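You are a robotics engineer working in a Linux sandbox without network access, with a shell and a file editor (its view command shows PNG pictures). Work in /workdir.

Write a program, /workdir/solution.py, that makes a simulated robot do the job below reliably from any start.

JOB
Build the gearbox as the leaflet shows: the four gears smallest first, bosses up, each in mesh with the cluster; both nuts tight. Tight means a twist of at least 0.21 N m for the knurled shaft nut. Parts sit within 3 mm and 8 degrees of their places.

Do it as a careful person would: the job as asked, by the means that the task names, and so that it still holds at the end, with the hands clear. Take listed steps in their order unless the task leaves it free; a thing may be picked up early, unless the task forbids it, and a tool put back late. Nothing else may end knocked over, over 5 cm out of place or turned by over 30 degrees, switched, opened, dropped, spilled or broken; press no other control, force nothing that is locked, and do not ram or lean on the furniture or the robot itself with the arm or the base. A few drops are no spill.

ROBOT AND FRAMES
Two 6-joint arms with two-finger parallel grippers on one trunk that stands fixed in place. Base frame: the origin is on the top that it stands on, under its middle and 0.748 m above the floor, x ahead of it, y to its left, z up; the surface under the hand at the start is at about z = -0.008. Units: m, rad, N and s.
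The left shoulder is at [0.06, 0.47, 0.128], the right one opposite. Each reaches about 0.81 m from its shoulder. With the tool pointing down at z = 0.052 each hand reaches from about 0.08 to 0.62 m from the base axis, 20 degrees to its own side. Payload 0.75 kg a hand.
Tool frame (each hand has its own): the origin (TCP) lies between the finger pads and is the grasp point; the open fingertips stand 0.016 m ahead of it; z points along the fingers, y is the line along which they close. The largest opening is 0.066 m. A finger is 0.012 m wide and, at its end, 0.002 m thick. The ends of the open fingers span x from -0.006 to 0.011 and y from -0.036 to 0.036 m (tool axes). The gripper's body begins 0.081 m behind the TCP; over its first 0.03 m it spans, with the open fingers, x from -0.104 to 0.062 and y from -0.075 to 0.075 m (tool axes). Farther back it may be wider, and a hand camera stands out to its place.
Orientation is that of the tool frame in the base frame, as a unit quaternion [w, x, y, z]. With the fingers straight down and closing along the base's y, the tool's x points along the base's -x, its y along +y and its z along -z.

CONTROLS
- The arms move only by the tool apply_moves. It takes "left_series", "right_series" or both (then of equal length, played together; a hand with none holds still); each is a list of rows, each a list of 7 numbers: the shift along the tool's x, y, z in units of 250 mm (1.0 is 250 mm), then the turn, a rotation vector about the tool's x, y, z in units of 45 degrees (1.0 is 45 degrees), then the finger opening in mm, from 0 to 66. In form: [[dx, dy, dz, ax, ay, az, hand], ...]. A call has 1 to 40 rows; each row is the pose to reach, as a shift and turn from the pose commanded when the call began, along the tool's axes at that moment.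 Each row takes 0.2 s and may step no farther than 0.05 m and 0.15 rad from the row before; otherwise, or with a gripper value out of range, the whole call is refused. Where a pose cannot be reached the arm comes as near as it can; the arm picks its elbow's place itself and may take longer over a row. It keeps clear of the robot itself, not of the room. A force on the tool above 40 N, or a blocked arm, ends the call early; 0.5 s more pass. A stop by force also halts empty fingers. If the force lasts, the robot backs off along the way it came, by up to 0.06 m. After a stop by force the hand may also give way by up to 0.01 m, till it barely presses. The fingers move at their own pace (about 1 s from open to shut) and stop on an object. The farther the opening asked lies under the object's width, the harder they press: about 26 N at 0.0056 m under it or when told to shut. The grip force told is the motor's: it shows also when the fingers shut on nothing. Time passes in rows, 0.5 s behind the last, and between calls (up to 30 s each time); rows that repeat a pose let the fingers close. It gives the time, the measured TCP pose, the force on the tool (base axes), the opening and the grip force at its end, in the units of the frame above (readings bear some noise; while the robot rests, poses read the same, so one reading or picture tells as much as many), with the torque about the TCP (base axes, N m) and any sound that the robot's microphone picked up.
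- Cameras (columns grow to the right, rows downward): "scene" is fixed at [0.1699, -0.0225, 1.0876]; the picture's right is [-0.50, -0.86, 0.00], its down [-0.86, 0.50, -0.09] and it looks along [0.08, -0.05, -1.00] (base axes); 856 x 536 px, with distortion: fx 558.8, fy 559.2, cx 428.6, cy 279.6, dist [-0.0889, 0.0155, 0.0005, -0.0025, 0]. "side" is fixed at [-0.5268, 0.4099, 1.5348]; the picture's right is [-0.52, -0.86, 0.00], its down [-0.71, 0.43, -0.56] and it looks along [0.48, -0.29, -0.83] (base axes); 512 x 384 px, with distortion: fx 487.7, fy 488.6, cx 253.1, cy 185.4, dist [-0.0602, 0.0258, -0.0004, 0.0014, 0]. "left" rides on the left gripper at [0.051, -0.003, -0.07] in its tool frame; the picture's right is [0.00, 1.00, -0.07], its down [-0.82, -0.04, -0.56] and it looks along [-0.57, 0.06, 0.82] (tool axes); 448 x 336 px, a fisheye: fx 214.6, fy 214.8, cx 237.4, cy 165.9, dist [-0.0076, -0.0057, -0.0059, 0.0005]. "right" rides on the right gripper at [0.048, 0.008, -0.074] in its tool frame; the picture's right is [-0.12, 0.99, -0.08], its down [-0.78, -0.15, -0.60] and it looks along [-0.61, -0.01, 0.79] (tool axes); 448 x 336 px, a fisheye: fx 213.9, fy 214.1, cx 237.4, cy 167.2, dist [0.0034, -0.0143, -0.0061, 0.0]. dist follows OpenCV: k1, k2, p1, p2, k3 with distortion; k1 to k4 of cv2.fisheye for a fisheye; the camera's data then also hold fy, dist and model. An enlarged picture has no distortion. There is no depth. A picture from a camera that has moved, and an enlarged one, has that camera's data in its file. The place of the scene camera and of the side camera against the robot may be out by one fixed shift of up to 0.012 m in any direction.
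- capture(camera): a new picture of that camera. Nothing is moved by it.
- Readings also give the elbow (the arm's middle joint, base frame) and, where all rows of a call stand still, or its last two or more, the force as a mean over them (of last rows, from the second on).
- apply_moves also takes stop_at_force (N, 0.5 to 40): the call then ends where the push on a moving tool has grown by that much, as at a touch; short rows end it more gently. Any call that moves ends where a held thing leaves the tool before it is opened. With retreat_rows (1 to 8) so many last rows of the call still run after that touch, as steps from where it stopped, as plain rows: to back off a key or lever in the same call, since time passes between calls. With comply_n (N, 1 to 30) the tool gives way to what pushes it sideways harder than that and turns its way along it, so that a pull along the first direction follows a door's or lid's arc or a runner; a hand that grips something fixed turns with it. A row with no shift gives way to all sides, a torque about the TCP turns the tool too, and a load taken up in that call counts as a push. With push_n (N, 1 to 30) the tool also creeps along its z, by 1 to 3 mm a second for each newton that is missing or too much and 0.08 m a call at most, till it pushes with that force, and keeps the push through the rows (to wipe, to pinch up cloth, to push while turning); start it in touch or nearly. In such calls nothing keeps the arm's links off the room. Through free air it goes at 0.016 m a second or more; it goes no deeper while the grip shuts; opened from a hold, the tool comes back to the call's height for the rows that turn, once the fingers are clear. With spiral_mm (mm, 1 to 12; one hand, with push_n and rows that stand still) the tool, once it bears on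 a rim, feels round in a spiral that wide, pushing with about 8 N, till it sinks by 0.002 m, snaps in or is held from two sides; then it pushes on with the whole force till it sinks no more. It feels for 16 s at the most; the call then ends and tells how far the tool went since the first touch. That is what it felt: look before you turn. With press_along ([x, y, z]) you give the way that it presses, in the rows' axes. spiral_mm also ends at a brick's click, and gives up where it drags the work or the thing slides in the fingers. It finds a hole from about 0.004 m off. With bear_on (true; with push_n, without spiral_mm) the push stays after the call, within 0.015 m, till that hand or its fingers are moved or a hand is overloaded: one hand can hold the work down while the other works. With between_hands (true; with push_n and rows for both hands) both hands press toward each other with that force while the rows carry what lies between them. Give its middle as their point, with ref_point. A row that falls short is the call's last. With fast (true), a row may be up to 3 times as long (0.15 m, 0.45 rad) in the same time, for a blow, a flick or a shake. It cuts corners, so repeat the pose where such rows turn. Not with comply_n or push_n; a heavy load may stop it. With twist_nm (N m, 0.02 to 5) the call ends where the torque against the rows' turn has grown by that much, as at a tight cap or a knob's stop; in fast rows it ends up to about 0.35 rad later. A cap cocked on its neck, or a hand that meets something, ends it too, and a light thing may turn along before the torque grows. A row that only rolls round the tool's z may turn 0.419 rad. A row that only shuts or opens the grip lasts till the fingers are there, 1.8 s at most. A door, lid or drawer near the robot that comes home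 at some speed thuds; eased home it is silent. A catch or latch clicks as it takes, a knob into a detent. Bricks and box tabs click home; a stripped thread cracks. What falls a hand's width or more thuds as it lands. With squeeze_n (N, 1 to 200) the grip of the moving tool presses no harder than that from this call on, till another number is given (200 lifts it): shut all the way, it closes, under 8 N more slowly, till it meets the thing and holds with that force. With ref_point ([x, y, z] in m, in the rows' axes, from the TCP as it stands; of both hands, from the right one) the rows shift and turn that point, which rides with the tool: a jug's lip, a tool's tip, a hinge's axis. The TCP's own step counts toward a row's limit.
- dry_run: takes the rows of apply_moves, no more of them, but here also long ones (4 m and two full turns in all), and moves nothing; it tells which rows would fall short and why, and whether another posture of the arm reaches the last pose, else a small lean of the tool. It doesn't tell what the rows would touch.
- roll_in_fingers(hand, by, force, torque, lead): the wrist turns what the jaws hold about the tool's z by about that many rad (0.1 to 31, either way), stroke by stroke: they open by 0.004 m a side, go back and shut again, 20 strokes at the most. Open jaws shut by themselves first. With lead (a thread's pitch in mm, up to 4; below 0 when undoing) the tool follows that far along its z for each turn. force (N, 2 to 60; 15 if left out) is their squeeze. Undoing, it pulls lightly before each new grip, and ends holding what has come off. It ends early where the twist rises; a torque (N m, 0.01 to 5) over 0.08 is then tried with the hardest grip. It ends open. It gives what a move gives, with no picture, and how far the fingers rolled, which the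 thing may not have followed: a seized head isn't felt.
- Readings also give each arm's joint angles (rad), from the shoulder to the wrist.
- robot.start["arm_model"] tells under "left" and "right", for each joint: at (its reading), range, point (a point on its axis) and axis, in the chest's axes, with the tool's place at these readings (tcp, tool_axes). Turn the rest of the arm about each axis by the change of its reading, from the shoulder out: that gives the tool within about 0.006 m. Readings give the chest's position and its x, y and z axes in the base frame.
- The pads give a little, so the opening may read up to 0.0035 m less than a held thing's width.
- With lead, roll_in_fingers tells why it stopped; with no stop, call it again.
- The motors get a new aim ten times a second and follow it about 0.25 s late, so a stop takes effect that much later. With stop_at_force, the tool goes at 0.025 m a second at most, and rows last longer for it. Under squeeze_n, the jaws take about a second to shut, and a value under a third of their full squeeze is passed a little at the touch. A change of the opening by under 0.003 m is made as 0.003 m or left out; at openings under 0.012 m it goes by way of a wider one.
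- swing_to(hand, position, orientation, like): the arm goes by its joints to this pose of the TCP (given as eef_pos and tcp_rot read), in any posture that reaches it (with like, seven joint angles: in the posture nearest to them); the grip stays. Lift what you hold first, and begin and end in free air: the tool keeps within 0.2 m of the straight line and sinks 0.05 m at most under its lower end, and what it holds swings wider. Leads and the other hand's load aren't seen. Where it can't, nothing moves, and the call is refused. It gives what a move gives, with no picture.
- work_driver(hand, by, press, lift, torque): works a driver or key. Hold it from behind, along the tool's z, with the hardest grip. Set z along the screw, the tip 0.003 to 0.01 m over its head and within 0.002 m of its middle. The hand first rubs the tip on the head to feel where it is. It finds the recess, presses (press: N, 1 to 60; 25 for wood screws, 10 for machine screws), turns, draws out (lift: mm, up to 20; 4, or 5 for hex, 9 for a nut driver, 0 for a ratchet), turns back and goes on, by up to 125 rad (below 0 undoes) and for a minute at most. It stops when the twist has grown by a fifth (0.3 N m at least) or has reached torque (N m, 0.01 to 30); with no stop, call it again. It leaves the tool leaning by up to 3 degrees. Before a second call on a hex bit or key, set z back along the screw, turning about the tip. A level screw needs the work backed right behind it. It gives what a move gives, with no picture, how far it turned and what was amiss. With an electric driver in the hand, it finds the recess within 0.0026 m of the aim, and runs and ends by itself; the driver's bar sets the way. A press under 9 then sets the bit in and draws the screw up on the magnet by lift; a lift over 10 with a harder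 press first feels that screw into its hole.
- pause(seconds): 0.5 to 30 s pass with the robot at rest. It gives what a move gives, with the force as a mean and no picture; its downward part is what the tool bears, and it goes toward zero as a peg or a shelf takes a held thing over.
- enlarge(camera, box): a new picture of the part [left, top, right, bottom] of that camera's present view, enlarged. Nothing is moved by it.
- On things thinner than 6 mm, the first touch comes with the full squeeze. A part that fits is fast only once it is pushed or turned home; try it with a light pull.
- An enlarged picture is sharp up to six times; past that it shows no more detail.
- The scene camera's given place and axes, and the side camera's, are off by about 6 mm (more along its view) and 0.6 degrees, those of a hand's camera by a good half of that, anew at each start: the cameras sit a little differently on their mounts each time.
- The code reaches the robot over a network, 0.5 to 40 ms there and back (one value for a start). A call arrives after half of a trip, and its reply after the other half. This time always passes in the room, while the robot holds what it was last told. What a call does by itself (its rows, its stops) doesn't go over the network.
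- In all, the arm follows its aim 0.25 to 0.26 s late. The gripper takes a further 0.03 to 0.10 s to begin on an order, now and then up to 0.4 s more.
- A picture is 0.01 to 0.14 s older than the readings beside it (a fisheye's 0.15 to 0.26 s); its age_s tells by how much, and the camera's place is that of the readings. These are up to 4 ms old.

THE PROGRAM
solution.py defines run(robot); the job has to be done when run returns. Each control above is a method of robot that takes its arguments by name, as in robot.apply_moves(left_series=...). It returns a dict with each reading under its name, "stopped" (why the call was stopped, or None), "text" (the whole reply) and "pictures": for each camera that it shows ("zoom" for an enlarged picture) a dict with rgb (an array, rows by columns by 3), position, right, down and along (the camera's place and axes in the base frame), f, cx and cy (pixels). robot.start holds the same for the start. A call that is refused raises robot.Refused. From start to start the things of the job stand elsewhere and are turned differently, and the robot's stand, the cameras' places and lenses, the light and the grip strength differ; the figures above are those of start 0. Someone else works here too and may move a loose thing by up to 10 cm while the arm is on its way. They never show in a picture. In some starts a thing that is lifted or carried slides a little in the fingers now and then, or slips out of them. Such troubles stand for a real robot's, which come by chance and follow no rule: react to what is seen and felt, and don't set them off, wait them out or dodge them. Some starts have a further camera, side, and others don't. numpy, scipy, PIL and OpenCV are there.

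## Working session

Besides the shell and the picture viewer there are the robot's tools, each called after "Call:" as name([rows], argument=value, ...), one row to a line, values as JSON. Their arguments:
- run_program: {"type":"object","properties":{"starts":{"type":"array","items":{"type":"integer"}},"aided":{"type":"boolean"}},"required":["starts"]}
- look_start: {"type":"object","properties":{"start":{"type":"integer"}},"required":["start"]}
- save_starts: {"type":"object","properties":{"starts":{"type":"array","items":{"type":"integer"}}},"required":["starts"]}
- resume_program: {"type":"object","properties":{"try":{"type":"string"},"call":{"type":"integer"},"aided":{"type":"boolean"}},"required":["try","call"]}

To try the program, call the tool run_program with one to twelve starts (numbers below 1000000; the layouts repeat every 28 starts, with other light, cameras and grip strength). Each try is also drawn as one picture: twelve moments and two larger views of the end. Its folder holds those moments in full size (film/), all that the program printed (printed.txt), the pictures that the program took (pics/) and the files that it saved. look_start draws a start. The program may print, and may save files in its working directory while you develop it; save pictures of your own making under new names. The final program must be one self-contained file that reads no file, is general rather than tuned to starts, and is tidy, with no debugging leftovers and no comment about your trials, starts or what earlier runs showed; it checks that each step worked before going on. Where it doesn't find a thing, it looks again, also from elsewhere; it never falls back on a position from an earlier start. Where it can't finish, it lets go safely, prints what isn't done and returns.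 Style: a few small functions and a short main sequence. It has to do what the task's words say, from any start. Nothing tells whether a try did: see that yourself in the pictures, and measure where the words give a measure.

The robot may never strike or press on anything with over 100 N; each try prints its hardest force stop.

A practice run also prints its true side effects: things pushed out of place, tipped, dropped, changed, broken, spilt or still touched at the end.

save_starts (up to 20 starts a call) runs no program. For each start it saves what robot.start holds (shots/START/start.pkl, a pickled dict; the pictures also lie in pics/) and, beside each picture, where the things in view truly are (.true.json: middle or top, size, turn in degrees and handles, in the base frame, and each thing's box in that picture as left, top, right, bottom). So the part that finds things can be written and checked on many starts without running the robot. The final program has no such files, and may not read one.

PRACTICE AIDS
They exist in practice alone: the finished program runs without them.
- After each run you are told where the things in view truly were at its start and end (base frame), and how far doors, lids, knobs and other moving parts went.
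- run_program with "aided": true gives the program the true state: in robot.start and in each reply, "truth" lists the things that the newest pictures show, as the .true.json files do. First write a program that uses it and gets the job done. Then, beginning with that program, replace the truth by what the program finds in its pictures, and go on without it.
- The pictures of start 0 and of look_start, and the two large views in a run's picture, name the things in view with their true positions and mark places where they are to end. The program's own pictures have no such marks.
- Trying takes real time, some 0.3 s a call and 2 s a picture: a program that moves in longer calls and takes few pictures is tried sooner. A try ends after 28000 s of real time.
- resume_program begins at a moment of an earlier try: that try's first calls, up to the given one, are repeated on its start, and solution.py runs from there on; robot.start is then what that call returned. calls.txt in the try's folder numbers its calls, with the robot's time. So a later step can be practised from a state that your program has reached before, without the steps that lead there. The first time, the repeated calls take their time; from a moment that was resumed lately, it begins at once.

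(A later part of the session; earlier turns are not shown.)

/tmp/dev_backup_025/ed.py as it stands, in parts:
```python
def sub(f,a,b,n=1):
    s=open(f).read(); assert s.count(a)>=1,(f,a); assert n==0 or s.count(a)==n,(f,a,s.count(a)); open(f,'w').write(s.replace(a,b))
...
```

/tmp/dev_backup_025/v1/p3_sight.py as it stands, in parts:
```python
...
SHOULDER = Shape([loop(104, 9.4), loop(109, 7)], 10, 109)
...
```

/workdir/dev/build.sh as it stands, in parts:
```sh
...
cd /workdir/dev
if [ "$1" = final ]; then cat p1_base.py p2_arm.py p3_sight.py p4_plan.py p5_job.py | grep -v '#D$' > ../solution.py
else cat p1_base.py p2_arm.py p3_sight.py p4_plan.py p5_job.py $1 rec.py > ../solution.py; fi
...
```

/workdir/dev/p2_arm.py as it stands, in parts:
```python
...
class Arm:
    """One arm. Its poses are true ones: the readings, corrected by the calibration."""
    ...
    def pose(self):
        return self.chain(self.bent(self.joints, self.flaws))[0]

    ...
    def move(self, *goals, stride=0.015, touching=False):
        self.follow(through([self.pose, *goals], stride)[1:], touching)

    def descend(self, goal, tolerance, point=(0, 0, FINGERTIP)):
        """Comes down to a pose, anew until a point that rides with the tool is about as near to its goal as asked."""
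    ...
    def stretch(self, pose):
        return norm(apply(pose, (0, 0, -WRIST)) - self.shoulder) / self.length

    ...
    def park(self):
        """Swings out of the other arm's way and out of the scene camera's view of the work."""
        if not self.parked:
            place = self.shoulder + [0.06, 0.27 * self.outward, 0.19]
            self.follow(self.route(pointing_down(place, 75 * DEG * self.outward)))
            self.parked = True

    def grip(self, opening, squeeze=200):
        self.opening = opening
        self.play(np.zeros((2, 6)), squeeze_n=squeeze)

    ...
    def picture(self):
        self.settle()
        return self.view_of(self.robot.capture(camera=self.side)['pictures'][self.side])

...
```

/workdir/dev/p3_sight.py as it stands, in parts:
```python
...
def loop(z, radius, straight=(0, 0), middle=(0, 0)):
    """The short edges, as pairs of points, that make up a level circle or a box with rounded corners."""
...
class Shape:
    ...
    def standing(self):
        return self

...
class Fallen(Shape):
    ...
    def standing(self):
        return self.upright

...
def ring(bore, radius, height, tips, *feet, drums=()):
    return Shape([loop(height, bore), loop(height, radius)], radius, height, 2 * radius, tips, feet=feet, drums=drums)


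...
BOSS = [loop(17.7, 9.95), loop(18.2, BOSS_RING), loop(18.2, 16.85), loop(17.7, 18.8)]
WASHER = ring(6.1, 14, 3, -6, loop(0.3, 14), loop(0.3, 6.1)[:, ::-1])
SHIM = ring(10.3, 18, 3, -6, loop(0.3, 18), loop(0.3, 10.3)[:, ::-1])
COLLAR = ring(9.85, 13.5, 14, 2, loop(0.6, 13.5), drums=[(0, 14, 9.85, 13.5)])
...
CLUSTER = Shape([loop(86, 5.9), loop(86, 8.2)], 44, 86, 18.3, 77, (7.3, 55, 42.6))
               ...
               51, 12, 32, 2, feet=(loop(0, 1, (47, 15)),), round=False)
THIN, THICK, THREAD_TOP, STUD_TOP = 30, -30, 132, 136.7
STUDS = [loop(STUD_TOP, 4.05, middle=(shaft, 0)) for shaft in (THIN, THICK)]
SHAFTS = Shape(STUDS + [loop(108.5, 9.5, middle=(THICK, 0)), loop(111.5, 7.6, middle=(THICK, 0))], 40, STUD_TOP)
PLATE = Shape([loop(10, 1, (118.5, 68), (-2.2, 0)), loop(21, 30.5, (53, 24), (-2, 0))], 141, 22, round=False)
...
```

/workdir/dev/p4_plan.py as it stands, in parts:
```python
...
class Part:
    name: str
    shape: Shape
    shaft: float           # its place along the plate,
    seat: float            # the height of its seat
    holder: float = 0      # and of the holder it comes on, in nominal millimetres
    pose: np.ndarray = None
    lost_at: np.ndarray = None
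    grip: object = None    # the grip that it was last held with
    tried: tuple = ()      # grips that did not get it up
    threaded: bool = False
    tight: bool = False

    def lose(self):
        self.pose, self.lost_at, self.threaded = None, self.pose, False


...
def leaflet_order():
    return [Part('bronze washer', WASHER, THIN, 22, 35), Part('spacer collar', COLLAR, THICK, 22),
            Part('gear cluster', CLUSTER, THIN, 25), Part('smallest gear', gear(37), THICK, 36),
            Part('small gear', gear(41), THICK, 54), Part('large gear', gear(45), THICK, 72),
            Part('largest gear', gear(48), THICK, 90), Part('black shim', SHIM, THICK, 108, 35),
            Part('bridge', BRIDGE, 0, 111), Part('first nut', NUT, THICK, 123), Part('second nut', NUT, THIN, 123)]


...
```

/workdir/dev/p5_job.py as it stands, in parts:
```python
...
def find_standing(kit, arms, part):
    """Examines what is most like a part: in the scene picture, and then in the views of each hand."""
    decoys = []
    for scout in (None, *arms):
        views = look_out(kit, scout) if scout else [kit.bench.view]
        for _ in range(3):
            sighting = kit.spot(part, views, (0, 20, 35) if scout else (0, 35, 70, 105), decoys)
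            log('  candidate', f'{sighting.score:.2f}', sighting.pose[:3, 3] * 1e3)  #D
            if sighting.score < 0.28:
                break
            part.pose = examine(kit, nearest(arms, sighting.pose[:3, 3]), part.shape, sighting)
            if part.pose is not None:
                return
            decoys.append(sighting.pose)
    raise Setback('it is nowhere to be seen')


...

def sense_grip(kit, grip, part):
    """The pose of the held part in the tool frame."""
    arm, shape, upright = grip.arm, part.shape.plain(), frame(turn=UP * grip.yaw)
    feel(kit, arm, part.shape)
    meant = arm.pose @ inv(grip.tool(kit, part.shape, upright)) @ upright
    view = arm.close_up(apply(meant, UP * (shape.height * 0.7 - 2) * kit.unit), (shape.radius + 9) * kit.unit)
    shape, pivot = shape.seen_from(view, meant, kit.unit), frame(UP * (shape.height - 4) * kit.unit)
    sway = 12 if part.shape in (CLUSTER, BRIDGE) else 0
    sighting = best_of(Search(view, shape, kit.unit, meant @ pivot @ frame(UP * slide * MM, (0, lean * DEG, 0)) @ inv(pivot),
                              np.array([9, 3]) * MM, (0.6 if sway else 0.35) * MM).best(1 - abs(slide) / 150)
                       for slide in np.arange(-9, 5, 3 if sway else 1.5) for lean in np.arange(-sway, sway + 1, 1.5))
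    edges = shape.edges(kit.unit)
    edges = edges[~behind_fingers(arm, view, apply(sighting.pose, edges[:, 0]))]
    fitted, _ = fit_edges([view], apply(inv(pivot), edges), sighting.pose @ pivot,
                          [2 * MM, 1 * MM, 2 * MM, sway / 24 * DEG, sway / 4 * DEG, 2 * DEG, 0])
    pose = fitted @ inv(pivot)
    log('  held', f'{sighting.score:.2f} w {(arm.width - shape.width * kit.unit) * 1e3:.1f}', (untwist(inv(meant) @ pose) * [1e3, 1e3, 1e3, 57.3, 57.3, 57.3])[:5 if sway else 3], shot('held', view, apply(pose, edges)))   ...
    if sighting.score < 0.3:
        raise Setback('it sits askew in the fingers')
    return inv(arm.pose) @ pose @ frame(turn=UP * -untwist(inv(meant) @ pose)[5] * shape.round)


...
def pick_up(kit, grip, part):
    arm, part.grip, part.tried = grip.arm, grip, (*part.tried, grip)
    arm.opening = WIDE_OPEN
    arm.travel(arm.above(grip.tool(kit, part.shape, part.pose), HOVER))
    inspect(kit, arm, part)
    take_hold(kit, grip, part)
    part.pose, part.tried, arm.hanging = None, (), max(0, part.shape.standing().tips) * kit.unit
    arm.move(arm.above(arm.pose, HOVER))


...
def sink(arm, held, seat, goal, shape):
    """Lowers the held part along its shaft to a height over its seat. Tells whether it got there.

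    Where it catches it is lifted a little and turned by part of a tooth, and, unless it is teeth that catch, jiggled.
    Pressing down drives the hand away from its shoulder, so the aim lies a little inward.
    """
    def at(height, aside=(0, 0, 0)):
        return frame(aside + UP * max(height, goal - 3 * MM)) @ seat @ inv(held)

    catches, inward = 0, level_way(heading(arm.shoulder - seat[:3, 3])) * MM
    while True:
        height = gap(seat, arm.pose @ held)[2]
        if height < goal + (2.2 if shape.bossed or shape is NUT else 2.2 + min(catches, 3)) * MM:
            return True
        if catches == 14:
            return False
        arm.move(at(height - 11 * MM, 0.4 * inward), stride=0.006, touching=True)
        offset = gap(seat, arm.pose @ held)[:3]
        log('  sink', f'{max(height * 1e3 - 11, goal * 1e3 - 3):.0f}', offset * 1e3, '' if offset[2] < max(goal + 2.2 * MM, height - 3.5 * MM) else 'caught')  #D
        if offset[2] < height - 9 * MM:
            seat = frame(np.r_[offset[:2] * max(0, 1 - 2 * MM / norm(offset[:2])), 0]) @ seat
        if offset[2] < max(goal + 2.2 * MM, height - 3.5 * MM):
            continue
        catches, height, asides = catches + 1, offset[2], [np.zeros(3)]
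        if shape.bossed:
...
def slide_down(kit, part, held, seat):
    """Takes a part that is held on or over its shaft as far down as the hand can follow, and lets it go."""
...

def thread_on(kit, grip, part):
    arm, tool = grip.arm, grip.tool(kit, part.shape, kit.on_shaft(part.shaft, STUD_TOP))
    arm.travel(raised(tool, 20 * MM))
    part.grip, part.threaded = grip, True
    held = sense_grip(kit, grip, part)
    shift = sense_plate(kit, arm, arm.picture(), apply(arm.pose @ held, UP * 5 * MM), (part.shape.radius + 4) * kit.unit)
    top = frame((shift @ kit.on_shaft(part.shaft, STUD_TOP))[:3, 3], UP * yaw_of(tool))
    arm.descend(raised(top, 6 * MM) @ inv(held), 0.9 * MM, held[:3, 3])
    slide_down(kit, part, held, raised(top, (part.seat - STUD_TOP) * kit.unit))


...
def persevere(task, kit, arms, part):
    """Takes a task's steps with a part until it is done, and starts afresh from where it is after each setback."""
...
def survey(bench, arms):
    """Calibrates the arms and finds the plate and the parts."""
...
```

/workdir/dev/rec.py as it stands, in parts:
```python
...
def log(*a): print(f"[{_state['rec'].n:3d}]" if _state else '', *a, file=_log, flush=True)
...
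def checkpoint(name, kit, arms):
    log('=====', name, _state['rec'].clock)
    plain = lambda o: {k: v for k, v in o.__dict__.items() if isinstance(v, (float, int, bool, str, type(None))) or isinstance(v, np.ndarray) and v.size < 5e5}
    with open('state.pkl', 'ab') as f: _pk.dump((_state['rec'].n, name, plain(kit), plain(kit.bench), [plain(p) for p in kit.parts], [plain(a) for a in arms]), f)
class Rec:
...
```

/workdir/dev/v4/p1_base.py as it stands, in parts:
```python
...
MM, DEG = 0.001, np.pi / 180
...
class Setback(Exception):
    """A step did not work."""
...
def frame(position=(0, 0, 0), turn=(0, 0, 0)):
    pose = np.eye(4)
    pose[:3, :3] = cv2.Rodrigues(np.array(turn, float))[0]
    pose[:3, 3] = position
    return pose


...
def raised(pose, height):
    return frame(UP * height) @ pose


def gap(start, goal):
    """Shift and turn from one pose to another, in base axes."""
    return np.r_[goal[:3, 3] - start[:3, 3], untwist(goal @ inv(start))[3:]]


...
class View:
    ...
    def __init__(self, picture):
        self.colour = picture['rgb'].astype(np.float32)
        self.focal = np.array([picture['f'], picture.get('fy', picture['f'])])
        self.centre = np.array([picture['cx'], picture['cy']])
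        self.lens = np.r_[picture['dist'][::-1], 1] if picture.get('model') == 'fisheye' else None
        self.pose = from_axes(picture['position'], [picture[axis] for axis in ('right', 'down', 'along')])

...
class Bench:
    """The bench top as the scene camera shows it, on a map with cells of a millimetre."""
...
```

```bash
cd /workdir/dev && mkdir -p v5 && cp p?_*.py v5/
cat ed.py; grep -n "35" p4_plan.py p5_job.py | cut -c1-140; python - <<'E'
from ed import *
sub('p1_base.py',"""        self.centre = np.array([picture['cx'], picture['cy']])
        self.lens = np.r_[picture['dist'][::-1], 1] if picture.get('model') == 'fisheye' else None
""","""        self.centre, self.lens = np.array([picture['cx'], picture['cy']]), None
        if picture.get('model') == 'fisheye':  # its pixels count from their corners
            self.centre, self.lens = self.centre - 0.5, np.r_[picture['dist'][::-1], 1]
""")
sub('p3_sight.py',"ring(6.1, 14, 3, -6,","ring(6.1, 14, 3, -7,")
sub('p3_sight.py',"ring(10.3, 18, 3, -6,","ring(10.3, 18, 3, -7,")
sub('p3_sight.py',"THIN, THICK, THREAD_TOP, STUD_TOP = 30, -30, 132, 136.7","THIN, THICK = 30, -30\nHOLDER_TOP, SHOULDER, THREAD_TOP, STUD_TOP = 36, 111.5, 132, 136.7")
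sub('p3_sight.py',"loop(111.5, 7.6,","loop(SHOULDER, 7.6,")
sub('p4_plan.py',"THIN, 22, 35)","THIN, 22, HOLDER_TOP)")
sub('p4_plan.py',"THICK, 108, 35)","THICK, 108, HOLDER_TOP)")
sub('p4_plan.py',"""    tried: tuple""","""    held: np.ndarray = None  # its pose in the tool frame when the fingers closed
    tried: tuple""")
sub('p5_job.py',"(0, 20, 35) if scout else (0, 35, 70, 105)","(0, 20, HOLDER_TOP) if scout else (0, HOLDER_TOP, 70, 105)")
sub('p5_job.py',"""    pose = fitted @ inv(pivot)
    log('  held'""","""    pose = at_likeliest_depth(fitted, arm.pose @ part.held @ pivot, view.pose[:3, 3]) @ inv(pivot)
    log('  held'""")
sub('p5_job.py',"""def sense_grip(""",'''def at_likeliest_depth(seen, expected, eye):
    """A pose moved along the line of sight, to the middle one of the depths told by its size, height and level place."""
    ray, other = seen[:3, 3] - eye, expected[:3, 3] - eye
    log('  depth', (np.array([other[2] / ray[2], norm(other[:2]) / norm(ray[:2])]) - 1) * norm(ray) * 1e3)  #D
    return frame(ray * (np.median([1, other[2] / ray[2], norm(other[:2]) / norm(ray[:2])]) - 1)) @ seen


def sense_grip(''')
sub('p5_job.py',"""    part.pose, part.tried, arm.hanging = None, (), max(0, part.shape.standing().tips) * kit.unit
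""","""    part.held, part.pose, part.tried = inv(arm.pose) @ part.pose, None, ()
    arm.hanging = max(0, part.shape.standing().tips) * kit.unit
""")
sub('p5_job.py',"at(height - 11 * MM, 0.4 * inward)","at(height - 11 * MM)")
sub('p5_job.py',"so the aim lies a little inward","so the jiggle's middle lies a little inward")
sub('p5_job.py',"""    arm.descend(raised(top, 6 * MM) @ inv(held), 0.9 * MM, held[:3, 3])
    slide_down(kit, part, held, raised(top, (part.seat - STUD_TOP) * kit.unit))
""","""    top = enter(kit, part, held, top)
    slide_down(kit, part, held, raised(top, (part.seat - STUD_TOP) * kit.unit))
""")
sub('p5_job.py',"""def thread_on(""",'''def enter(kit, part, held, top):
    """Centres the held part over the first narrow place of its way down, and takes it straight past that place.

    Returns the stud's top on the line taken. A part that a catch there would twist in the fingers is lifted off again.
    """
    arm, mouth = part.grip.arm, top
    if part.shape.bossed or part.shape is COLLAR:
        arm.descend(raised(top, 6 * MM) @ inv(held), 1.7 * MM, held[:3, 3])
        mouth = raised(top, (SHOULDER - STUD_TOP) * kit.unit)
    arm.descend(raised(mouth, 6 * MM) @ inv(held), 0.6 * MM, held[:3, 3])
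    top, mouth = (raised(arm.pose @ held, gap(arm.pose @ held, pose)[2]) for pose in (top, mouth))
    arm.move(raised(mouth, -8 * MM) @ inv(held), stride=0.005, touching=True)
    log('  enter', gap(mouth, arm.pose @ held)[:3] * 1e3, f'{arm.stretch(arm.pose):.2f}')  #D
    if part.shape in (WASHER, COLLAR, CLUSTER) and gap(arm.pose @ held, mouth)[2] < 4 * MM:
        arm.move(raised(top, 15 * MM) @ inv(held))
        raise Setback('it does not go on its shaft')
    return top


def thread_on(''')
E
cat > exp13.py <<'E'


def run(robot):
    robot = Rec(robot)
    bench = Bench(robot)
    arms = left, right = Arm(robot, 'left', bench), Arm(robot, 'right', bench)
    left.other, right.other = right, left
    kit = survey(bench, arms); checkpoint('survey', kit, arms)
    real_enter, count = enter, {}
    def test_enter(kit, part, held, top):
        k = count[part] = count.get(part, 0) + 1
        for rep in range(2 if k < 3 else 0):
            line = real_enter(kit, part, held, top)
            log('RESULT', k, sink(part.grip.arm, held, raised(line, -100 * MM), 52 * MM, part.shape))
            part.grip.arm.move(raised(line, 20 * MM) @ inv(held))
        if k < 2: raise Setback('test')
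        return real_enter(kit, part, held, top)
    globals().update(enter=test_enter)
    for part in kit.parts[:3]:
        checkpoint(part.name, kit, arms)
        try: persevere(advance, kit, arms, part)
        except Setback as e: print(e)
    for arm in arms: arm.park()
E
python undef.py | grep -v "unused local"; ./build.sh exp13.py
```

```text
def sub(f,a,b,n=1):
    s=open(f).read(); assert s.count(a)>=1,(f,a); assert n==0 or s.count(a)==n,(f,a,s.count(a)); open(f,'w').write(s.replace(a,b))
def between(f,a,b,new):
    s=open(f).read(); i=s.index(a); j=s.index(b,i+1) if b else len(s); open(f,'w').write(s[:i]+new+s[j:])
p4_plan.py:27:    return [Part('bronze washer', WASHER, THIN, 22, 35), Part('spacer collar', COLLAR, THICK, 22),
p4_plan.py:30:            Part('largest gear', gear(48), THICK, 90), Part('black shim', SHIM, THICK, 108, 35),
p4_plan.py:186:STEEPEST = -35 * DEG, 40 * DEG
p4_plan.py:225:    yaws = bearing + np.arange(-135, 136, 15) * DEG if part.shape.round else (aligned, aligned + np.pi)
p5_job.py:69:        views = look_round(nearest(arms, place), place + UP * 10 * MM, (part.shape.radius + 35) * kit.unit)
p5_job.py:75:        if best.score > 0.37 and best.shape.slant > 35 * DEG:
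p5_job.py:87:            sighting = kit.spot(part, views, (0, 20, 35) if scout else (0, 35, 70, 105), decoys)
p5_job.py:150:                              np.array([9, 3]) * MM, (0.6 if sway else 0.35) * MM).best(1 - abs(slide) / 150)
p5_job.py:244:    to_top = gap(arm.pose, kit.on_shaft(0, STUD_TOP + 35))
p5_job.py:368:    top = kit.on_shaft(part.shaft, STUD_TOP + 35)[:3, 3]
unused globals {'run'}
1755 ../solution.py
```

Call:
run_program(starts=[51,55,32,76,42,79,31,53], aided=true)

```text
start 51: the program ran to its end; ended at 868 s after 512 calls; force stops 2, the hardest at 49 N; side effects: none; picture: runs/037_start51/film.png
truly, at the start (base frame, m): bronze washer middle [0.209, 0.214, 0.034], turned -86.0 degrees; spacer collar middle [0.147, 0.147, 0.004], turned -142.0 degrees; black shim middle [0.211, 0.164, 0.034], turned -90.0 degrees; stepped gear cluster middle [0.255, 0.053, 0.039], turned 112.0 degrees; smallest gear middle [0.37, -0.531, 0.006], turned -67.0 degrees; small gear middle [0.268, -0.377, 0.006], turned -10.0 degrees; large gear middle [0.433, 0.176, 0.006], turned -39.0 degrees; largest gear middle [0.098, -0.312, 0.006], turned 110.0 degrees; bearing bridge middle [0.064, -0.11, 0.003], turned -69.0 degrees; knurled shaft nut middle [0.478, -0.383, 0.004], turned 19.0 degrees; knurled shaft nut middle [0.331, -0.124, 0.004], turned 96.0 degrees; leaflet middle [0.532, -0.1, 0.126], turned -69.0 degrees; knurled tower cap middle [0.225, 0.302, 0.013], turned -82.0 degrees; throttle slide middle [0.327, 0.344, 0.038], turned -61.0 degrees; red choke plunger middle [0.322, 0.396, 0.034], turned -86.0 degrees; orange air filter middle [0.17, 0.372, 0.022], turned -63.0 degrees
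truly, at the end (base frame, m): bronze washer middle [0.245, -0.1, 0.02], turned -122.0 degrees; spacer collar middle [0.249, -0.158, 0.025], turned 133.0 degrees; black shim middle [0.211, 0.164, 0.034], turned -90.0 degrees; stepped gear cluster middle [0.245, -0.1, 0.064], turned 94.0 degrees; smallest gear middle [0.37, -0.531, 0.006], turned -67.0 degrees; small gear middle [0.268, -0.377, 0.006], turned -10.0 degrees; large gear middle [0.433, 0.176, 0.006], turned -39.0 degrees; largest gear middle [0.098, -0.312, 0.006], turned 110.0 degrees; bearing bridge middle [0.064, -0.11, 0.003], turned -69.0 degrees; knurled shaft nut middle [0.478, -0.383, 0.004], turned 19.0 degrees; knurled shaft nut middle [0.331, -0.124, 0.004], turned 96.0 degrees; brass main jet middle [0.316, 0.5, 0.028], turned -86.0 degrees; leaflet middle [0.469, 0.667, 0.126], turned -86.0 degrees; slide spring middle [0.239, 0.462, 0.009], turned -41.0 degrees; silver pilot jet middle [0.319, 0.448, 0.03], turned -86.0 degrees

start 55: the program ran to its end; ended at 740 s after 560 calls; force stops 0; side effects: none; picture: runs/037_start55/film.png
truly, at the start (base frame, m): bronze washer middle [0.28, 0.225, 0.031], turned -97.0 degrees; spacer collar middle [0.1, 0.037, 0.003], turned 67.0 degrees; black shim middle [0.275, 0.178, 0.031], turned -97.0 degrees; stepped gear cluster middle [0.173, 0.28, 0.037], turned -14.0 degrees; smallest gear middle [0.095, -0.209, 0.004], turned 142.0 degrees; small gear middle [0.455, 0.147, 0.004], turned 94.0 degrees; large gear middle [0.427, -0.478, 0.004], turned -36.0 degrees; largest gear middle [0.27, -0.318, 0.004], turned 171.0 degrees; bearing bridge middle [0.308, 0.051, 0.002], turned -30.0 degrees; knurled shaft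 nut middle [0.224, -0.429, 0.003], turned -118.0 degrees; knurled shaft nut middle [0.401, -0.071, 0.003], turned -103.0 degrees; leaflet middle [0.533, -0.166, 0.128], turned -97.0 degrees; throttle slide middle [0.42, 0.337, 0.035], turned -72.0 degrees; knurled tower cap middle [0.318, 0.362, 0.011], turned -134.0 degrees; red choke plunger middle [0.425, 0.386, 0.031], turned -97.0 degrees
truly, at the end (base frame, m): bronze washer middle [0.259, -0.09, 0.018], turned -83.0 degrees; spacer collar middle [0.251, -0.146, 0.023], turned 70.0 degrees; black shim middle [0.275, 0.178, 0.031], turned -97.0 degrees; stepped gear cluster middle [0.259, -0.09, 0.06], turned -38.0 degrees; smallest gear middle [0.095, -0.209, 0.004], turned 142.0 degrees; small gear middle [0.455, 0.147, 0.004], turned 94.0 degrees; large gear middle [0.427, -0.478, 0.004], turned -36.0 degrees; largest gear middle [0.27, -0.318, 0.004], turned 171.0 degrees; bearing bridge middle [0.308, 0.051, 0.002], turned -30.0 degrees; knurled shaft nut middle [0.224, -0.429, 0.003], turned -118.0 degrees; knurled shaft nut middle [0.401, -0.071, 0.003], turned -103.0 degrees; red fibre gasket middle [0.377, 0.92, 0.023], turned -97.0 degrees; white plug middle [0.435, -0.847, 0.002], turned -97.0 degrees; float chamber lid middle [0.421, 0.824, 0.003], turned -97.0 degrees

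start 32: the program ran to its end; ended at 656 s after 399 calls; force stops 0; side effects: none; picture: runs/037_start32/film.png
truly, at the start (base frame, m): bronze washer middle [0.238, 0.353, 0.026], turned -92.0 degrees; spacer collar middle [0.2, 0.167, -0.003], turned -2.0 degrees; black shim middle [0.236, 0.305, 0.026], turned -92.0 degrees; stepped gear cluster middle [0.106, 0.176, 0.031], turned -103.0 degrees; smallest gear middle [0.234, -0.218, -0.001], turned 105.0 degrees; small gear middle [0.37, 0.289, -0.001], turned -160.0 degrees; large gear middle [0.216, -0.418, -0.001], turned -98.0 degrees; largest gear middle [0.128, -0.138, -0.001], turned 125.0 degrees; bearing bridge middle [0.007, 0.238, -0.004], turned 114.0 degrees; knurled shaft nut middle [0.225, -0.129, -0.003], turned -70.0 degrees; knurled shaft nut middle [0.329, -0.017, -0.003], turned 27.0 degrees; leaflet middle [0.544, -0.018, 0.126], turned -84.0 degrees; throttle slide middle [0.368, 0.471, 0.031], turned -67.0 degrees; knurled tower cap middle [0.242, 0.493, 0.006], turned -39.0 degrees; red choke plunger middle [0.369, 0.523, 0.027], turned -92.0 degrees
truly, at the end (base frame, m): bronze washer middle [0.242, 0.037, 0.013], turned -57.0 degrees; spacer collar middle [0.239, -0.02, 0.018], turned 126.0 degrees; black shim middle [0.236, 0.305, 0.026], turned -92.0 degrees; stepped gear cluster middle [0.242, 0.037, 0.055], turned -54.0 degrees; smallest gear middle [0.234, -0.218, -0.001], turned 105.0 degrees; small gear middle [0.37, 0.289, -0.001], turned -160.0 degrees; large gear middle [0.216, -0.418, -0.001], turned -98.0 degrees; largest gear middle [0.128, -0.138, -0.001], turned 125.0 degrees; bearing bridge middle [0.007, 0.238, -0.004], turned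 114.0 degrees; knurled shaft nut middle [0.225, -0.129, -0.003], turned -70.0 degrees; knurled shaft nut middle [0.329, -0.017, -0.003], turned 27.0 degrees; orange air filter middle [0.254, 0.611, 0.015], turned -70.0 degrees; slide spring middle [0.288, 0.668, 0.003], turned -52.0 degrees; brass main jet middle [0.373, 0.628, 0.022], turned -92.0 degrees; silver pilot jet middle [0.371, 0.575, 0.024], turned -92.0 degrees; knurled tower cap middle [0.242, 0.493, 0.006], turned -39.0 degrees

start 76: the program ran to its end; ended at 608 s after 372 calls; force stops 0; side effects: none; picture: runs/037_start76/film.png
truly, at the start (base frame, m): bronze washer middle [0.278, 0.248, 0.03], turned -92.0 degrees; spacer collar middle [0.139, -0.11, 0.0], turned 44.0 degrees; black shim middle [0.277, 0.2, 0.03], turned -92.0 degrees; stepped gear cluster middle [0.326, 0.088, 0.035], turned -136.0 degrees; smallest gear middle [0.451, -0.471, 0.002], turned 104.0 degrees; small gear middle [0.157, 0.275, 0.002], turned -43.0 degrees; large gear middle [0.123, -0.254, 0.002], turned 53.0 degrees; largest gear middle [0.291, -0.343, 0.002], turned 87.0 degrees; bearing bridge middle [0.361, 0.214, -0.001], turned 67.0 degrees; knurled shaft nut middle [0.444, -0.307, 0.0], turned 179.0 degrees; knurled shaft nut middle [0.067, -0.067, 0.0], turned -8.0 degrees; leaflet middle [0.599, -0.13, 0.13], turned -90.0 degrees; throttle slide middle [0.408, 0.372, 0.032], turned -67.0 degrees; knurled tower cap middle [0.274, 0.363, 0.009], turned -105.0 degrees; red choke plunger middle [0.408, 0.421, 0.028], turned -92.0 degrees; silver pilot jet middle [0.432, 0.458, 0.025], turned -107.0 degrees
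truly, at the end (base frame, m): bronze washer middle [0.285, -0.068, 0.016], turned -73.0 degrees; spacer collar middle [0.283, -0.125, 0.021], turned 22.0 degrees; black shim middle [0.277, 0.2, 0.03], turned -92.0 degrees; stepped gear cluster middle [0.285, -0.068, 0.059], turned -144.0 degrees; smallest gear middle [0.451, -0.471, 0.002], turned 104.0 degrees; small gear middle [0.157, 0.275, 0.002], turned -43.0 degrees; large gear middle [0.123, -0.254, 0.002], turned 53.0 degrees; largest gear middle [0.291, -0.343, 0.002], turned 87.0 degrees; bearing bridge middle [0.361, 0.214, -0.001], turned 67.0 degrees; knurled shaft nut middle [0.444, -0.307, 0.0], turned 179.0 degrees; knurled shaft nut middle [0.067, -0.067, 0.0], turned -8.0 degrees; orange air filter middle [0.25, 0.502, 0.017], turned -110.0 degrees; red fibre gasket middle [0.312, 0.948, 0.02], turned -92.0 degrees; float chamber lid middle [0.365, 0.857, 0.001], turned -92.0 degrees; slide spring middle [0.366, 0.559, 0.006], turned -98.0 degrees

start 42: the program ran to its end; ended at 717 s after 429 calls; force stops 1, the hardest at 66 N; side effects: none; picture: runs/037_start42/film.png
truly, at the start (base frame, m): bronze washer middle [0.265, 0.195, 0.029], turned -91.0 degrees; spacer collar middle [0.36, -0.103, -0.001], turned -12.0 degrees; black shim middle [0.264, 0.145, 0.029], turned -91.0 degrees; stepped gear cluster middle [0.276, 0.028, 0.035], turned 31.0 degrees; smallest gear middle [0.161, -0.343, 0.001], turned -120.0 degrees; small gear middle [0.484, -0.495, 0.001], turned 6.0 degrees; large gear middle [0.465, 0.172, 0.001], turned 146.0 degrees; largest gear middle [0.313, -0.531, 0.001], turned -172.0 degrees; bearing bridge middle [0.163, 0.019,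 -0.002], turned 63.0 degrees; knurled shaft nut middle [0.377, 0.015, -0.001], turned -131.0 degrees; knurled shaft nut middle [0.401, 0.098, -0.001], turned -95.0 degrees; throttle slide middle [0.393, 0.322, 0.029], turned -66.0 degrees; knurled tower cap middle [0.339, 0.287, 0.007], turned -95.0 degrees; red choke plunger middle [0.393, 0.369, 0.026], turned -91.0 degrees; silver pilot jet middle [0.394, 0.417, 0.023], turned -91.0 degrees; leaflet middle [0.535, -0.209, 0.129], turned -90.0 degrees
truly, at the end (base frame, m): bronze washer middle [0.275, -0.12, 0.015], turned -79.0 degrees; spacer collar middle [0.274, -0.179, 0.021], turned -143.0 degrees; black shim middle [0.264, 0.145, 0.029], turned -91.0 degrees; stepped gear cluster middle [0.275, -0.12, 0.059], turned 24.0 degrees; smallest gear middle [0.161, -0.343, 0.001], turned -120.0 degrees; small gear middle [0.484, -0.495, 0.001], turned 6.0 degrees; large gear middle [0.465, 0.172, 0.001], turned 146.0 degrees; largest gear middle [0.313, -0.531, 0.001], turned -172.0 degrees; bearing bridge middle [0.163, 0.019, -0.002], turned 63.0 degrees; knurled shaft nut middle [0.377, 0.015, -0.001], turned -131.0 degrees; knurled shaft nut middle [0.401, 0.098, -0.001], turned -95.0 degrees; orange air filter middle [0.238, 0.45, 0.015], turned -98.0 degrees; slide spring middle [0.298, 0.485, 0.006], turned -144.0 degrees

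start 79: the program ran to its end; ended at 687 s after 427 calls; force stops 2, the hardest at 48 N; side effects: none; picture: runs/037_start79/film.png
truly, at the start (base frame, m): bronze washer middle [0.209, 0.214, 0.034], turned -86.0 degrees; spacer collar middle [0.147, 0.147, 0.004], turned -142.0 degrees; black shim middle [0.211, 0.164, 0.034], turned -90.0 degrees; stepped gear cluster middle [0.255, 0.053, 0.039], turned 112.0 degrees; smallest gear middle [0.37, -0.531, 0.006], turned -67.0 degrees; small gear middle [0.268, -0.377, 0.006], turned -10.0 degrees; large gear middle [0.433, 0.176, 0.006], turned -39.0 degrees; largest gear middle [0.098, -0.312, 0.006], turned 110.0 degrees; bearing bridge middle [0.064, -0.11, 0.003], turned -69.0 degrees; knurled shaft nut middle [0.478, -0.383, 0.004], turned 19.0 degrees; knurled shaft nut middle [0.331, -0.124, 0.004], turned 96.0 degrees; knurled tower cap middle [0.225, 0.302, 0.013], turned -82.0 degrees; throttle slide middle [0.327, 0.344, 0.038], turned -61.0 degrees; leaflet middle [0.532, -0.1, 0.126], turned -69.0 degrees; red choke plunger middle [0.322, 0.396, 0.034], turned -86.0 degrees; orange air filter middle [0.17, 0.372, 0.022], turned -63.0 degrees
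truly, at the end (base frame, m): bronze washer middle [0.245, -0.099, 0.02], turned -82.0 degrees; spacer collar middle [0.249, -0.159, 0.025], turned -164.0 degrees; black shim middle [0.211, 0.164, 0.034], turned -90.0 degrees; stepped gear cluster middle [0.245, -0.099, 0.064], turned 96.0 degrees; smallest gear middle [0.37, -0.531, 0.006], turned -67.0 degrees; small gear middle [0.268, -0.377, 0.006], turned -10.0 degrees; large gear middle [0.433, 0.176, 0.006], turned -39.0 degrees; largest gear middle [0.098, -0.312, 0.006], turned 110.0 degrees; bearing bridge middle [0.064, -0.11, 0.003], turned -69.0 degrees; knurled shaft nut middle [0.478, -0.383, 0.004], turned 19.0 degrees; knurled shaft nut middle [0.331, -0.124, 0.004], turned 96.0 degrees; red fibre gasket middle [0.178, 0.913, 0.024], turned -86.0 degrees; float chamber lid middle [0.239, 0.827, 0.004], turned -86.0 degrees; blue fuel union middle [0.302, 0.855, 0.003], turned 124.0 degrees; brass main jet middle [0.316, 0.5, 0.028], turned -86.0 degrees; leaflet middle [0.469, 0.667, 0.126], turned -86.0 degrees

start 31: the program ran to its end; ended at 636 s after 390 calls; force stops 0; side effects: none; picture: runs/037_start31/film.png
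truly, at the start (base frame, m): bronze washer middle [0.293, 0.279, 0.032], turned -100.0 degrees; spacer collar middle [0.439, 0.192, 0.004], turned -116.0 degrees; black shim middle [0.289, 0.233, 0.032], turned -97.0 degrees; stepped gear cluster middle [0.263, 0.093, 0.038], turned 114.0 degrees; smallest gear middle [0.2, -0.345, 0.006], turned -127.0 degrees; small gear middle [0.374, -0.427, 0.006], turned 112.0 degrees; large gear middle [0.05, -0.278, 0.006], turned -127.0 degrees; largest gear middle [0.165, 0.328, 0.006], turned 81.0 degrees; bearing bridge middle [0.149, 0.027, 0.003], turned -81.0 degrees; knurled shaft nut middle [0.275, -0.397, 0.004], turned -92.0 degrees; knurled shaft nut middle [0.38, -0.147, 0.004], turned 9.0 degrees; leaflet middle [0.555, -0.082, 0.133], turned -94.0 degrees; knurled tower cap middle [0.357, 0.37, 0.013], turned -48.0 degrees; throttle slide middle [0.434, 0.393, 0.036], turned -72.0 degrees
truly, at the end (base frame, m): bronze washer middle [0.273, -0.036, 0.019], turned -81.0 degrees; spacer collar middle [0.267, -0.092, 0.024], turned 155.0 degrees; black shim middle [0.289, 0.233, 0.032], turned -97.0 degrees; stepped gear cluster middle [0.273, -0.036, 0.061], turned 101.0 degrees; smallest gear middle [0.2, -0.345, 0.006], turned -127.0 degrees; small gear middle [0.374, -0.427, 0.006], turned 112.0 degrees; large gear middle [0.05, -0.278, 0.006], turned -127.0 degrees; largest gear middle [0.165, 0.328, 0.006], turned 81.0 degrees; bearing bridge middle [0.149, 0.027, 0.003], turned -81.0 degrees; knurled shaft nut middle [0.275, -0.397, 0.004], turned -92.0 degrees; knurled shaft nut middle [0.38, -0.147, 0.004], turned 9.0 degrees; orange air filter middle [0.289, 0.536, 0.02], turned -98.0 degrees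; slide spring middle [0.373, 0.593, 0.01], turned -152.0 degrees

start 53: the program ran to its end; ended at 675 s after 414 calls; force stops 0; side effects: none; picture: runs/037_start53/film.png
truly, at the start (base frame, m): bronze washer middle [0.262, 0.319, 0.028], turned -90.0 degrees; spacer collar middle [0.127, -0.24, 0.0], turned 17.0 degrees; black shim middle [0.262, 0.273, 0.028], turned -90.0 degrees; stepped gear cluster middle [0.088, 0.192, 0.033], turned 53.0 degrees; smallest gear middle [0.322, -0.422, 0.002], turned 130.0 degrees; small gear middle [0.111, -0.075, 0.002], turned 67.0 degrees; large gear middle [0.368, -0.216, 0.002], turned 15.0 degrees; largest gear middle [0.372, 0.313, 0.002], turned 29.0 degrees; bearing bridge middle [0.405, 0.077, -0.001], turned -105.0 degrees; knurled shaft nut middle [0.125, 0.033, 0.0], turned 18.0 degrees; knurled shaft nut middle [0.205, -0.196, 0.0], turned 90.0 degrees; leaflet middle [0.566, -0.049, 0.132], turned -91.0 degrees; knurled tower cap middle [0.311, 0.395, 0.009], turned -138.0 degrees; throttle slide middle [0.389, 0.445, 0.033], turned -65.0 degrees
truly, at the end (base frame, m): bronze washer middle [0.276, 0.003, 0.015], turned -124.0 degrees; spacer collar middle [0.275, -0.053, 0.02], turned 11.0 degrees; black shim middle [0.262, 0.273, 0.028], turned -90.0 degrees; stepped gear cluster middle [0.276, 0.004, 0.056], turned 82.0 degrees; smallest gear middle [0.322, -0.422, 0.002], turned 130.0 degrees; small gear middle [0.111, -0.075, 0.002], turned 67.0 degrees; large gear middle [0.368, -0.216, 0.002], turned 15.0 degrees; largest gear middle [0.372, 0.313, 0.002], turned 29.0 degrees; bearing bridge middle [0.405, 0.077, -0.001], turned -105.0 degrees; knurled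 shaft nut middle [0.125, 0.033, 0.0], turned 18.0 degrees; knurled shaft nut middle [0.205, -0.196, 0.0], turned 90.0 degrees; orange air filter middle [0.271, 0.593, 0.017], turned -58.0 degrees; brass main jet middle [0.389, 0.596, 0.024], turned -90.0 degrees; slide spring middle [0.329, 0.547, 0.007], turned -103.0 degrees; float chamber lid middle [0.336, 0.931, 0.0], turned -90.0 degrees; silver pilot jet middle [0.389, 0.545, 0.026], turned -90.0 degrees
```

```bash
cd /workdir/dev && cat > q34.py <<'E'
import re,sys,glob
for f in sorted(glob.glob('/workdir/runs/'+sys.argv[1]+'*/log.txt')):
    print('#####',f.split('/')[-2]); o=[]
    for l in open(f):
        n=l[1:l.index(']')].strip(); t=l[l.index(']')+1:].strip(); nums=lambda s:[float(x) for x in re.findall(r'-?\d+\.\d*',s)]
        if t.startswith(('plan','upright')):
            if o: print(re.sub(' +',' ',' '.join(o)))
            o=[n,t[:t.index('(')].split()[-2][:4] if t[0]=='p' else 'UPRIGHT',('L' if 'left' in t else 'R')+'%d'%nums(t[t.index('['):])[0],'' if 'None' in t else 'relay']
        if t.startswith('depth') and len(sys.argv)>2: o.append(t[6:])
        if t.startswith('descend'): a=t.split()[1]
        if t.startswith('enter'): x=nums(t); o.append(f'|d{a} {(x[0]**2+x[1]**2)**.5:.1f}/{-x[2]:.0f}')
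        if t.startswith('sink') and 'caught' in t: o.append('c%.0f'%nums(t)[2])
        if t.startswith('SETBACK') and 'test' not in t: o.append('SB:'+('left tool' if 'left the tool' in t else 'force' if 'force' in t else t[8:28]))
        if t.startswith('RESULT') and 'False' in t: o.append('FAIL')
        if t.startswith('seat'): o.append('seat%.1f'%nums(t)[3])
        if t.startswith('tight'): o.append('T')
    print(' '.join(o))
E
python q34.py 037 1; python q31.py 037 | grep err | awk '{print $2,$3,$4,$(NF-3),$(NF-2),$(NF-1),$NF}' | tr -d '[]' | sed 's/err//' | python -c "
import sys,numpy as np
G={}
for l in sys.stdin:
    w=l.split(); G.setdefault((w[0],w[1]),[]).append([float(x) for x in w[-3:]])
for k,v in G.items(): print(k,len(v),np.mean(v,0).round(2),np.std(v,0).round(2))"
```

```text
##### 037_start31
64 wash L10 [-1.8 -1.9] |d0 0.4/6 |d6 0.8/7
110 wash L10 [-3. -6.2] |d4 0.4/9 |d3 0.8/7 |d0 0.6/6 c86 seat0.5
169 coll L0 relay
182 coll R0 [-2. -2.2] |d0 0.7/7 |d4 0.1/9
222 coll R0 [-1.5 -0.9] |d1 0.4/2 SB:it does not go on it
249 coll R0 [-1.6 -1.4] |d5 0.4/7 seat-1.2
288 clus L20 [1. 1.] |d0 1.3/8 c84 |d0 0.7/0 SB:it does not go on it
320 clus L20  [0.9 1.3] |d3 0.4/8 c84 c84 |d0 1.2/5 c84 |d3 0.8/7 seat1.2
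##### 037_start32
71 wash L10 [2.2 0.4] |d2 1.1/6 |d5 1.6/2 SB:it does not go on it
115 wash L10 [-1.4 -3.8] |d2 0.4/7 |d1 0.6/5 |d1 0.4/9 seat-0.2
170 coll L10 [0.1 0.7] |d0 0.6/2 SB:it does not go on it
199 coll L10 [0.3 0.3] |d1 2.3/1 SB:it does not go on it
224 coll L10 [0.7 0.4] |d0 0.7/5 seat-1.8
252 clus L0 SB:it is not between th
282 clus L0 [0.6 1. ] |d0 1.6/8 c84 c84 |d0 1.4/-2 SB:it does not go on it
315 clus L0  [1.6 1.4] |d1 0.8/11 c83 c84 c84 |d5 0.8/13 c83 c83 c83 |d4 0.2/7 c91 c91 c91 seat0.8
##### 037_start42
64 wash L30 [ 1.1 -0.4] |d2 1.9/10 |d5 2.3/5
118 wash L30 [2.5 1.6] |d1 0.2/8 |d7 0.6/6 c92 c91 c90 |d6 1.2/8 seat-3.3
195 coll R10 SB:the hand does not ge
205 coll R20 [ 0.1 -0.4] |d4 1.0/8 |d0 1.4/8
244 coll R10 [1. 0.5] |d2 0.4/9 |d3 0.6/8 |d0 0.6/8 seat-0.9
300 clus R10 [2.5 3.6] |d0 0.4/9 |d0 0.8/7
340 clus R0  [0.2 3.4] |d4 1.0/5 c85 c84 c83 c82 c81 c81 c81 c80 c80 c80 c80 c80 c80 c80 FAIL |d2 0.4/8 |d0 0.9/6 c90 c91 seat1.2
##### 037_start51
64 wash L20 [-1.7 -3. ] |d2 1.3/4 |d5 1.8/2 SB:it does not go on it
110 wash L20 [-0.1 -1.8] SB:left tool SB:it is not on its sha
164 wash R0 [ 1.4 -0.8] |d4 1.2/8 c95 seat0.1
204 coll R30 [-4.1 0.3] SB:the hand does not ge
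247 coll R10 SB:it is not where it w
278 coll R10 [0.5 0.6] |d0 0.9/8 |d5 1.2/9 |d7 0.4/9 seat-1.0
354 clus R10 [1.9 2.2] |d4 0.6/8 c82 |d5 0.6/8
413 clus R0  [4.2 4.6] |d2 0.3/8 c82 c82 c82 |d2 0.6/7 c82 c82 c82 c82 c81 c81 c81 |d2 0.8/7 c91 c91 c91 c90 c90 c90 c89 c89 c89 c89 c89 c89 c89 c89 SB:it catches on its sh seat-0.5
##### 037_start53
64 wash L0 [-1.3 -1.8] |d1 0.5/10 |d1 0.8/8
104 wash L0 SB:left tool
136 wash L0 [-1.1 0.2] |d0 0.4/9 |d1 0.6/6 |d0 0.4/7 seat-0.2
182 coll R0 [ 0. -0.7] |d6 0.2/7 |d1 0.3/6
229 coll R0 [ 0. -0.2] |d4 0.9/8 |d0 1.1/7 |d6 0.7/8 seat-3.0
289 clus L10 [1.3 1.1] |d1 1.0/7 c85 c85 |d0 0.5/8
329 clus L10  [1.  0.5] |d3 0.4/8 |d4 0.7/7 c85 c85 c85 c85 c85 c85 |d7 0.2/11 seat-1.1
##### 037_start55
64 wash L20 [-3.1 -3.1] |d2 0.3/4 c95 c94 c94 c94 c94 c94 c94 c94 c93 c93 c93 c92 c92 c92 FAIL |d1 1.4/6 c78 c77 c77
134 wash L20 [-1.9 -2.4] |d4 0.9/11 |d4 0.3/10 c84 |d4 0.7/7 seat0.4
343 coll R0 [-4.6 -1.6] |d4 0.4/2 SB:it does not go on it
377 coll R0 [-2.4 -2. ] |d4 0.8/7 |d3 1.1/8 |d0 0.7/9 seat-2.2
440 clus L30 [-9. -2.2] |d2 0.5/7 c62 c57 |d2 1.2/11 c63
488 clus L30 [-4.6 -3.3] |d0 1.7/-2 SB:it does not go on it
510 clus L30  [-4.7 -2.6] |d5 0.6/6 c90 c65 c51 seat-0.3
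##### 037_start76
64 wash L20 [-3.5 -3.6] |d5 0.2/8 |d2 0.6/9
111 wash L20 [-3.2 -4.5] |d1 0.4/11 SB:left tool seat-1.6
138 coll R10 [-0.6 -1.1] |d2 0.7/8 |d3 0.6/8
182 coll R10 [-1.8 -2.5] |d1 1.4/9 |d2 0.3/7 |d5 0.4/6 seat-1.7
240 clus L30 [-1.5 -1.2] |d5 1.1/7 c84 c84 c84 |d2 1.3/5
297 clus L30  [-3.9 -2. ] |d3 1.7/10 c84 |d5 0.8/9 |d2 0.4/9 c91 c91 c91 c91 seat-1.2
##### 037_start79
64 wash L20 [-2.5 -2.9] |d5 0.9/8 c83 |d2 0.8/10
113 wash L20 [-2.1 -3.5] |d5 1.5/-0 SB:it does not go on it
147 wash L20 [-1.6 -2.5] |d6 1.5/7 seat-2.8
187 coll R20 [1.6 1. ] |d6 1.6/4 SB:it does not go on it
229 coll R10 [0.2 0. ] |d6 3.4/1 SB:it does not go on it
264 coll R10 [0.4 0.1] |d4 0.4/9 seat-2.0
300 clus R10 [3. 2.5] |d4 0.7/7 |d0 0.9/8
344 clus R0 [2.8 1.4] |d6 2.3/-1 SB:it does not go on it
378 clus R0  [2.1 1.1] |d0 0.7/7 c94 c94 c93 c93 c93 c93 c92 c91 c91 seat0.3
('washer', 'left') 17 [-0.09  0.11  0.18] [0.68 0.54 1.07]
('collar', 'right') 16 [-0.79  0.31  0.22] [1.01 0.34 0.4 ]
('cluster', 'left') 11 [-0.71  0.23  1.05] [1.08 0.47 0.71]
('collar', 'left') 3 [0.23 0.4  1.37] [0.34 0.22 0.48]
('cluster', 'right') 7 [-0.63  0.37  0.47] [0.95 0.43 1.6 ]
```

```bash
cd /workdir/dev && ./L 037_start42 195 212 170; echo; ./L 037_start51 186 278 140 | grep -v rivals; grep -h -o "'sound[^}]*" ../runs/037*/log.txt | sort | uniq -c
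```

```text
[195]   on shaft 0.53 
[195]   seat 0.53 [-0.6 -0.2 -3.3]
[195] ===== spacer collar 349.2
[195] plan spacer collar 37 (30 7) right [ 10.    0.  155.9  53.7] None
[200]   inspect 0.77 [-0.8 -0.5] 
[200]   rivals ['43:0.42', '13.8:0.40', '13.5:0.84', '51:0.02', '50:0.42', '39:0.42', '47:0.42']
[202]    descend 0 [-0.2  1.7 -0.6]
[204]    descend 1 [ 1.2 -0.5  1.3]
[205]    descend 0 [ 0.7 -0.9 -7.4]
[205] SETBACK the hand does not get there [array([360.4, -97.3,  16. ])]
[205] plan spacer collar 47 (37 10) right [ 20.    0.  185.9  53.7] None
[208]   inspect 0.75 [ 0.2 -0.2] 
[208]   rivals ['43:0.32', '13.8:0.35', '13.5:0.82', '51:0.03', '50:0.32', '39:0.32', '47:0.32']
[210]    descend 0 [ 1.4 -0.1 -0.2]
[211]    descend 0 [0.9 0.6 0.1]
[211]   at grip [0.9 0.6 0. ]

[187]    descend 4 [-0.  -0.7 -0.8]
[188]   enter [ 1.2 -0.2 -7.7] 0.77
[189]   sink 94 [ 0.3  0.7 96.5] 
[190]   sink 85 [ 0.4  0.6 94.7] caught
[191]   hop [ 0.3 -0.3 88.1]
[192]   sink 77 [ 0.1 -0.3 78.4] 
[193]   sink 67 [ 0.2 -0.2 68.5] 
[194]   sink 58 [ 0.3 -0.2 58.8] 
[195]   sink 48 [-0.2 -0.3 48.9] 
[196]   sink 38 [-0.2 -0.2 37.7] 
[197]   sink 29 [-0.3 -0.1 29.5] 
[202]   plate [-0.4  0.  -0.7] 
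[204]   on shaft 0.47 
[204]   seat 0.47 [-0.  -0.6  0.1]
[204] ===== spacer collar 373.9
[204] plan spacer collar 61 (47 14) right [ 30.    0.  112.   58.9] None
[207]   inspect 0.70 [-1.   0.3] 
[209]    descend 0 [ 1.6 -2.1 -4.4]
[211]    descend 1 [-0.5  2.1  3.1]
[213]    descend 2 [ 2.8 -0.1  0.5]
[215]    descend 3 [-2.1 -0.7  1.6]
[217]    descend 4 [-1.1 -0.9 -0.4]
[218]    descend 0 [ 0.4 -0.1 -1.3]
[218]   at grip [ 0.4 -0.  -1.2]
[223]   depth [-4.1  0.3]
[223]   held 0.64 w -1.7 [-0.6  0.7 -2.8] 
[225]   plate [-0.2  0.3  0.1] 
[226]    descend 0 [ 0.4  0.7 -0.4]
[227]    descend 0 [ 0.4 -0.7 -0.1]
[229]    descend 1 [-1.5 -0.7 -0.6]
[231]    descend 2 [-1.5 -1.9  1.1]
[233]    descend 3 [-0.7 -1.7  0.2]
[235]    descend 4 [-0.2 -1.2  1.1]
[237]    descend 5 [-0.9 -1.   0.9]
[239]    descend 6 [-1.7 -0.9  1.4]
[241]    descend 7 [-1.8 -1.3 -0.4]
[241] SETBACK the hand does not get there [array([ 249.4, -157.8,  134. ])]
[244]    descend 0 [-0.4  0.8 -0.2]
[247] plan spacer collar 10 (4 7) right [10.   0.  74.4 58.9] None
[250]   inspect 0.04 [ 5.7 -2.2] 
[250] SETBACK it is not where it was seen [array([ 130.5, -213.5,   57.9])]
[260]   newcomer 0.46 [  63.  -185.    -3.2]
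[269]   fallen 0.73 0 [  57.3 -181.6   -3.2] ['', '', '']
[269]   candidate 0.86 [  58.  -183.    -3.2]
[278]   examine 0.82 [  57.  -181.7   -3.4] [ 0.7 -2. ] ['', '', '']
[278] plan spacer collar 18 (12 7) right [10.   0.  90.6 58.9] None
```

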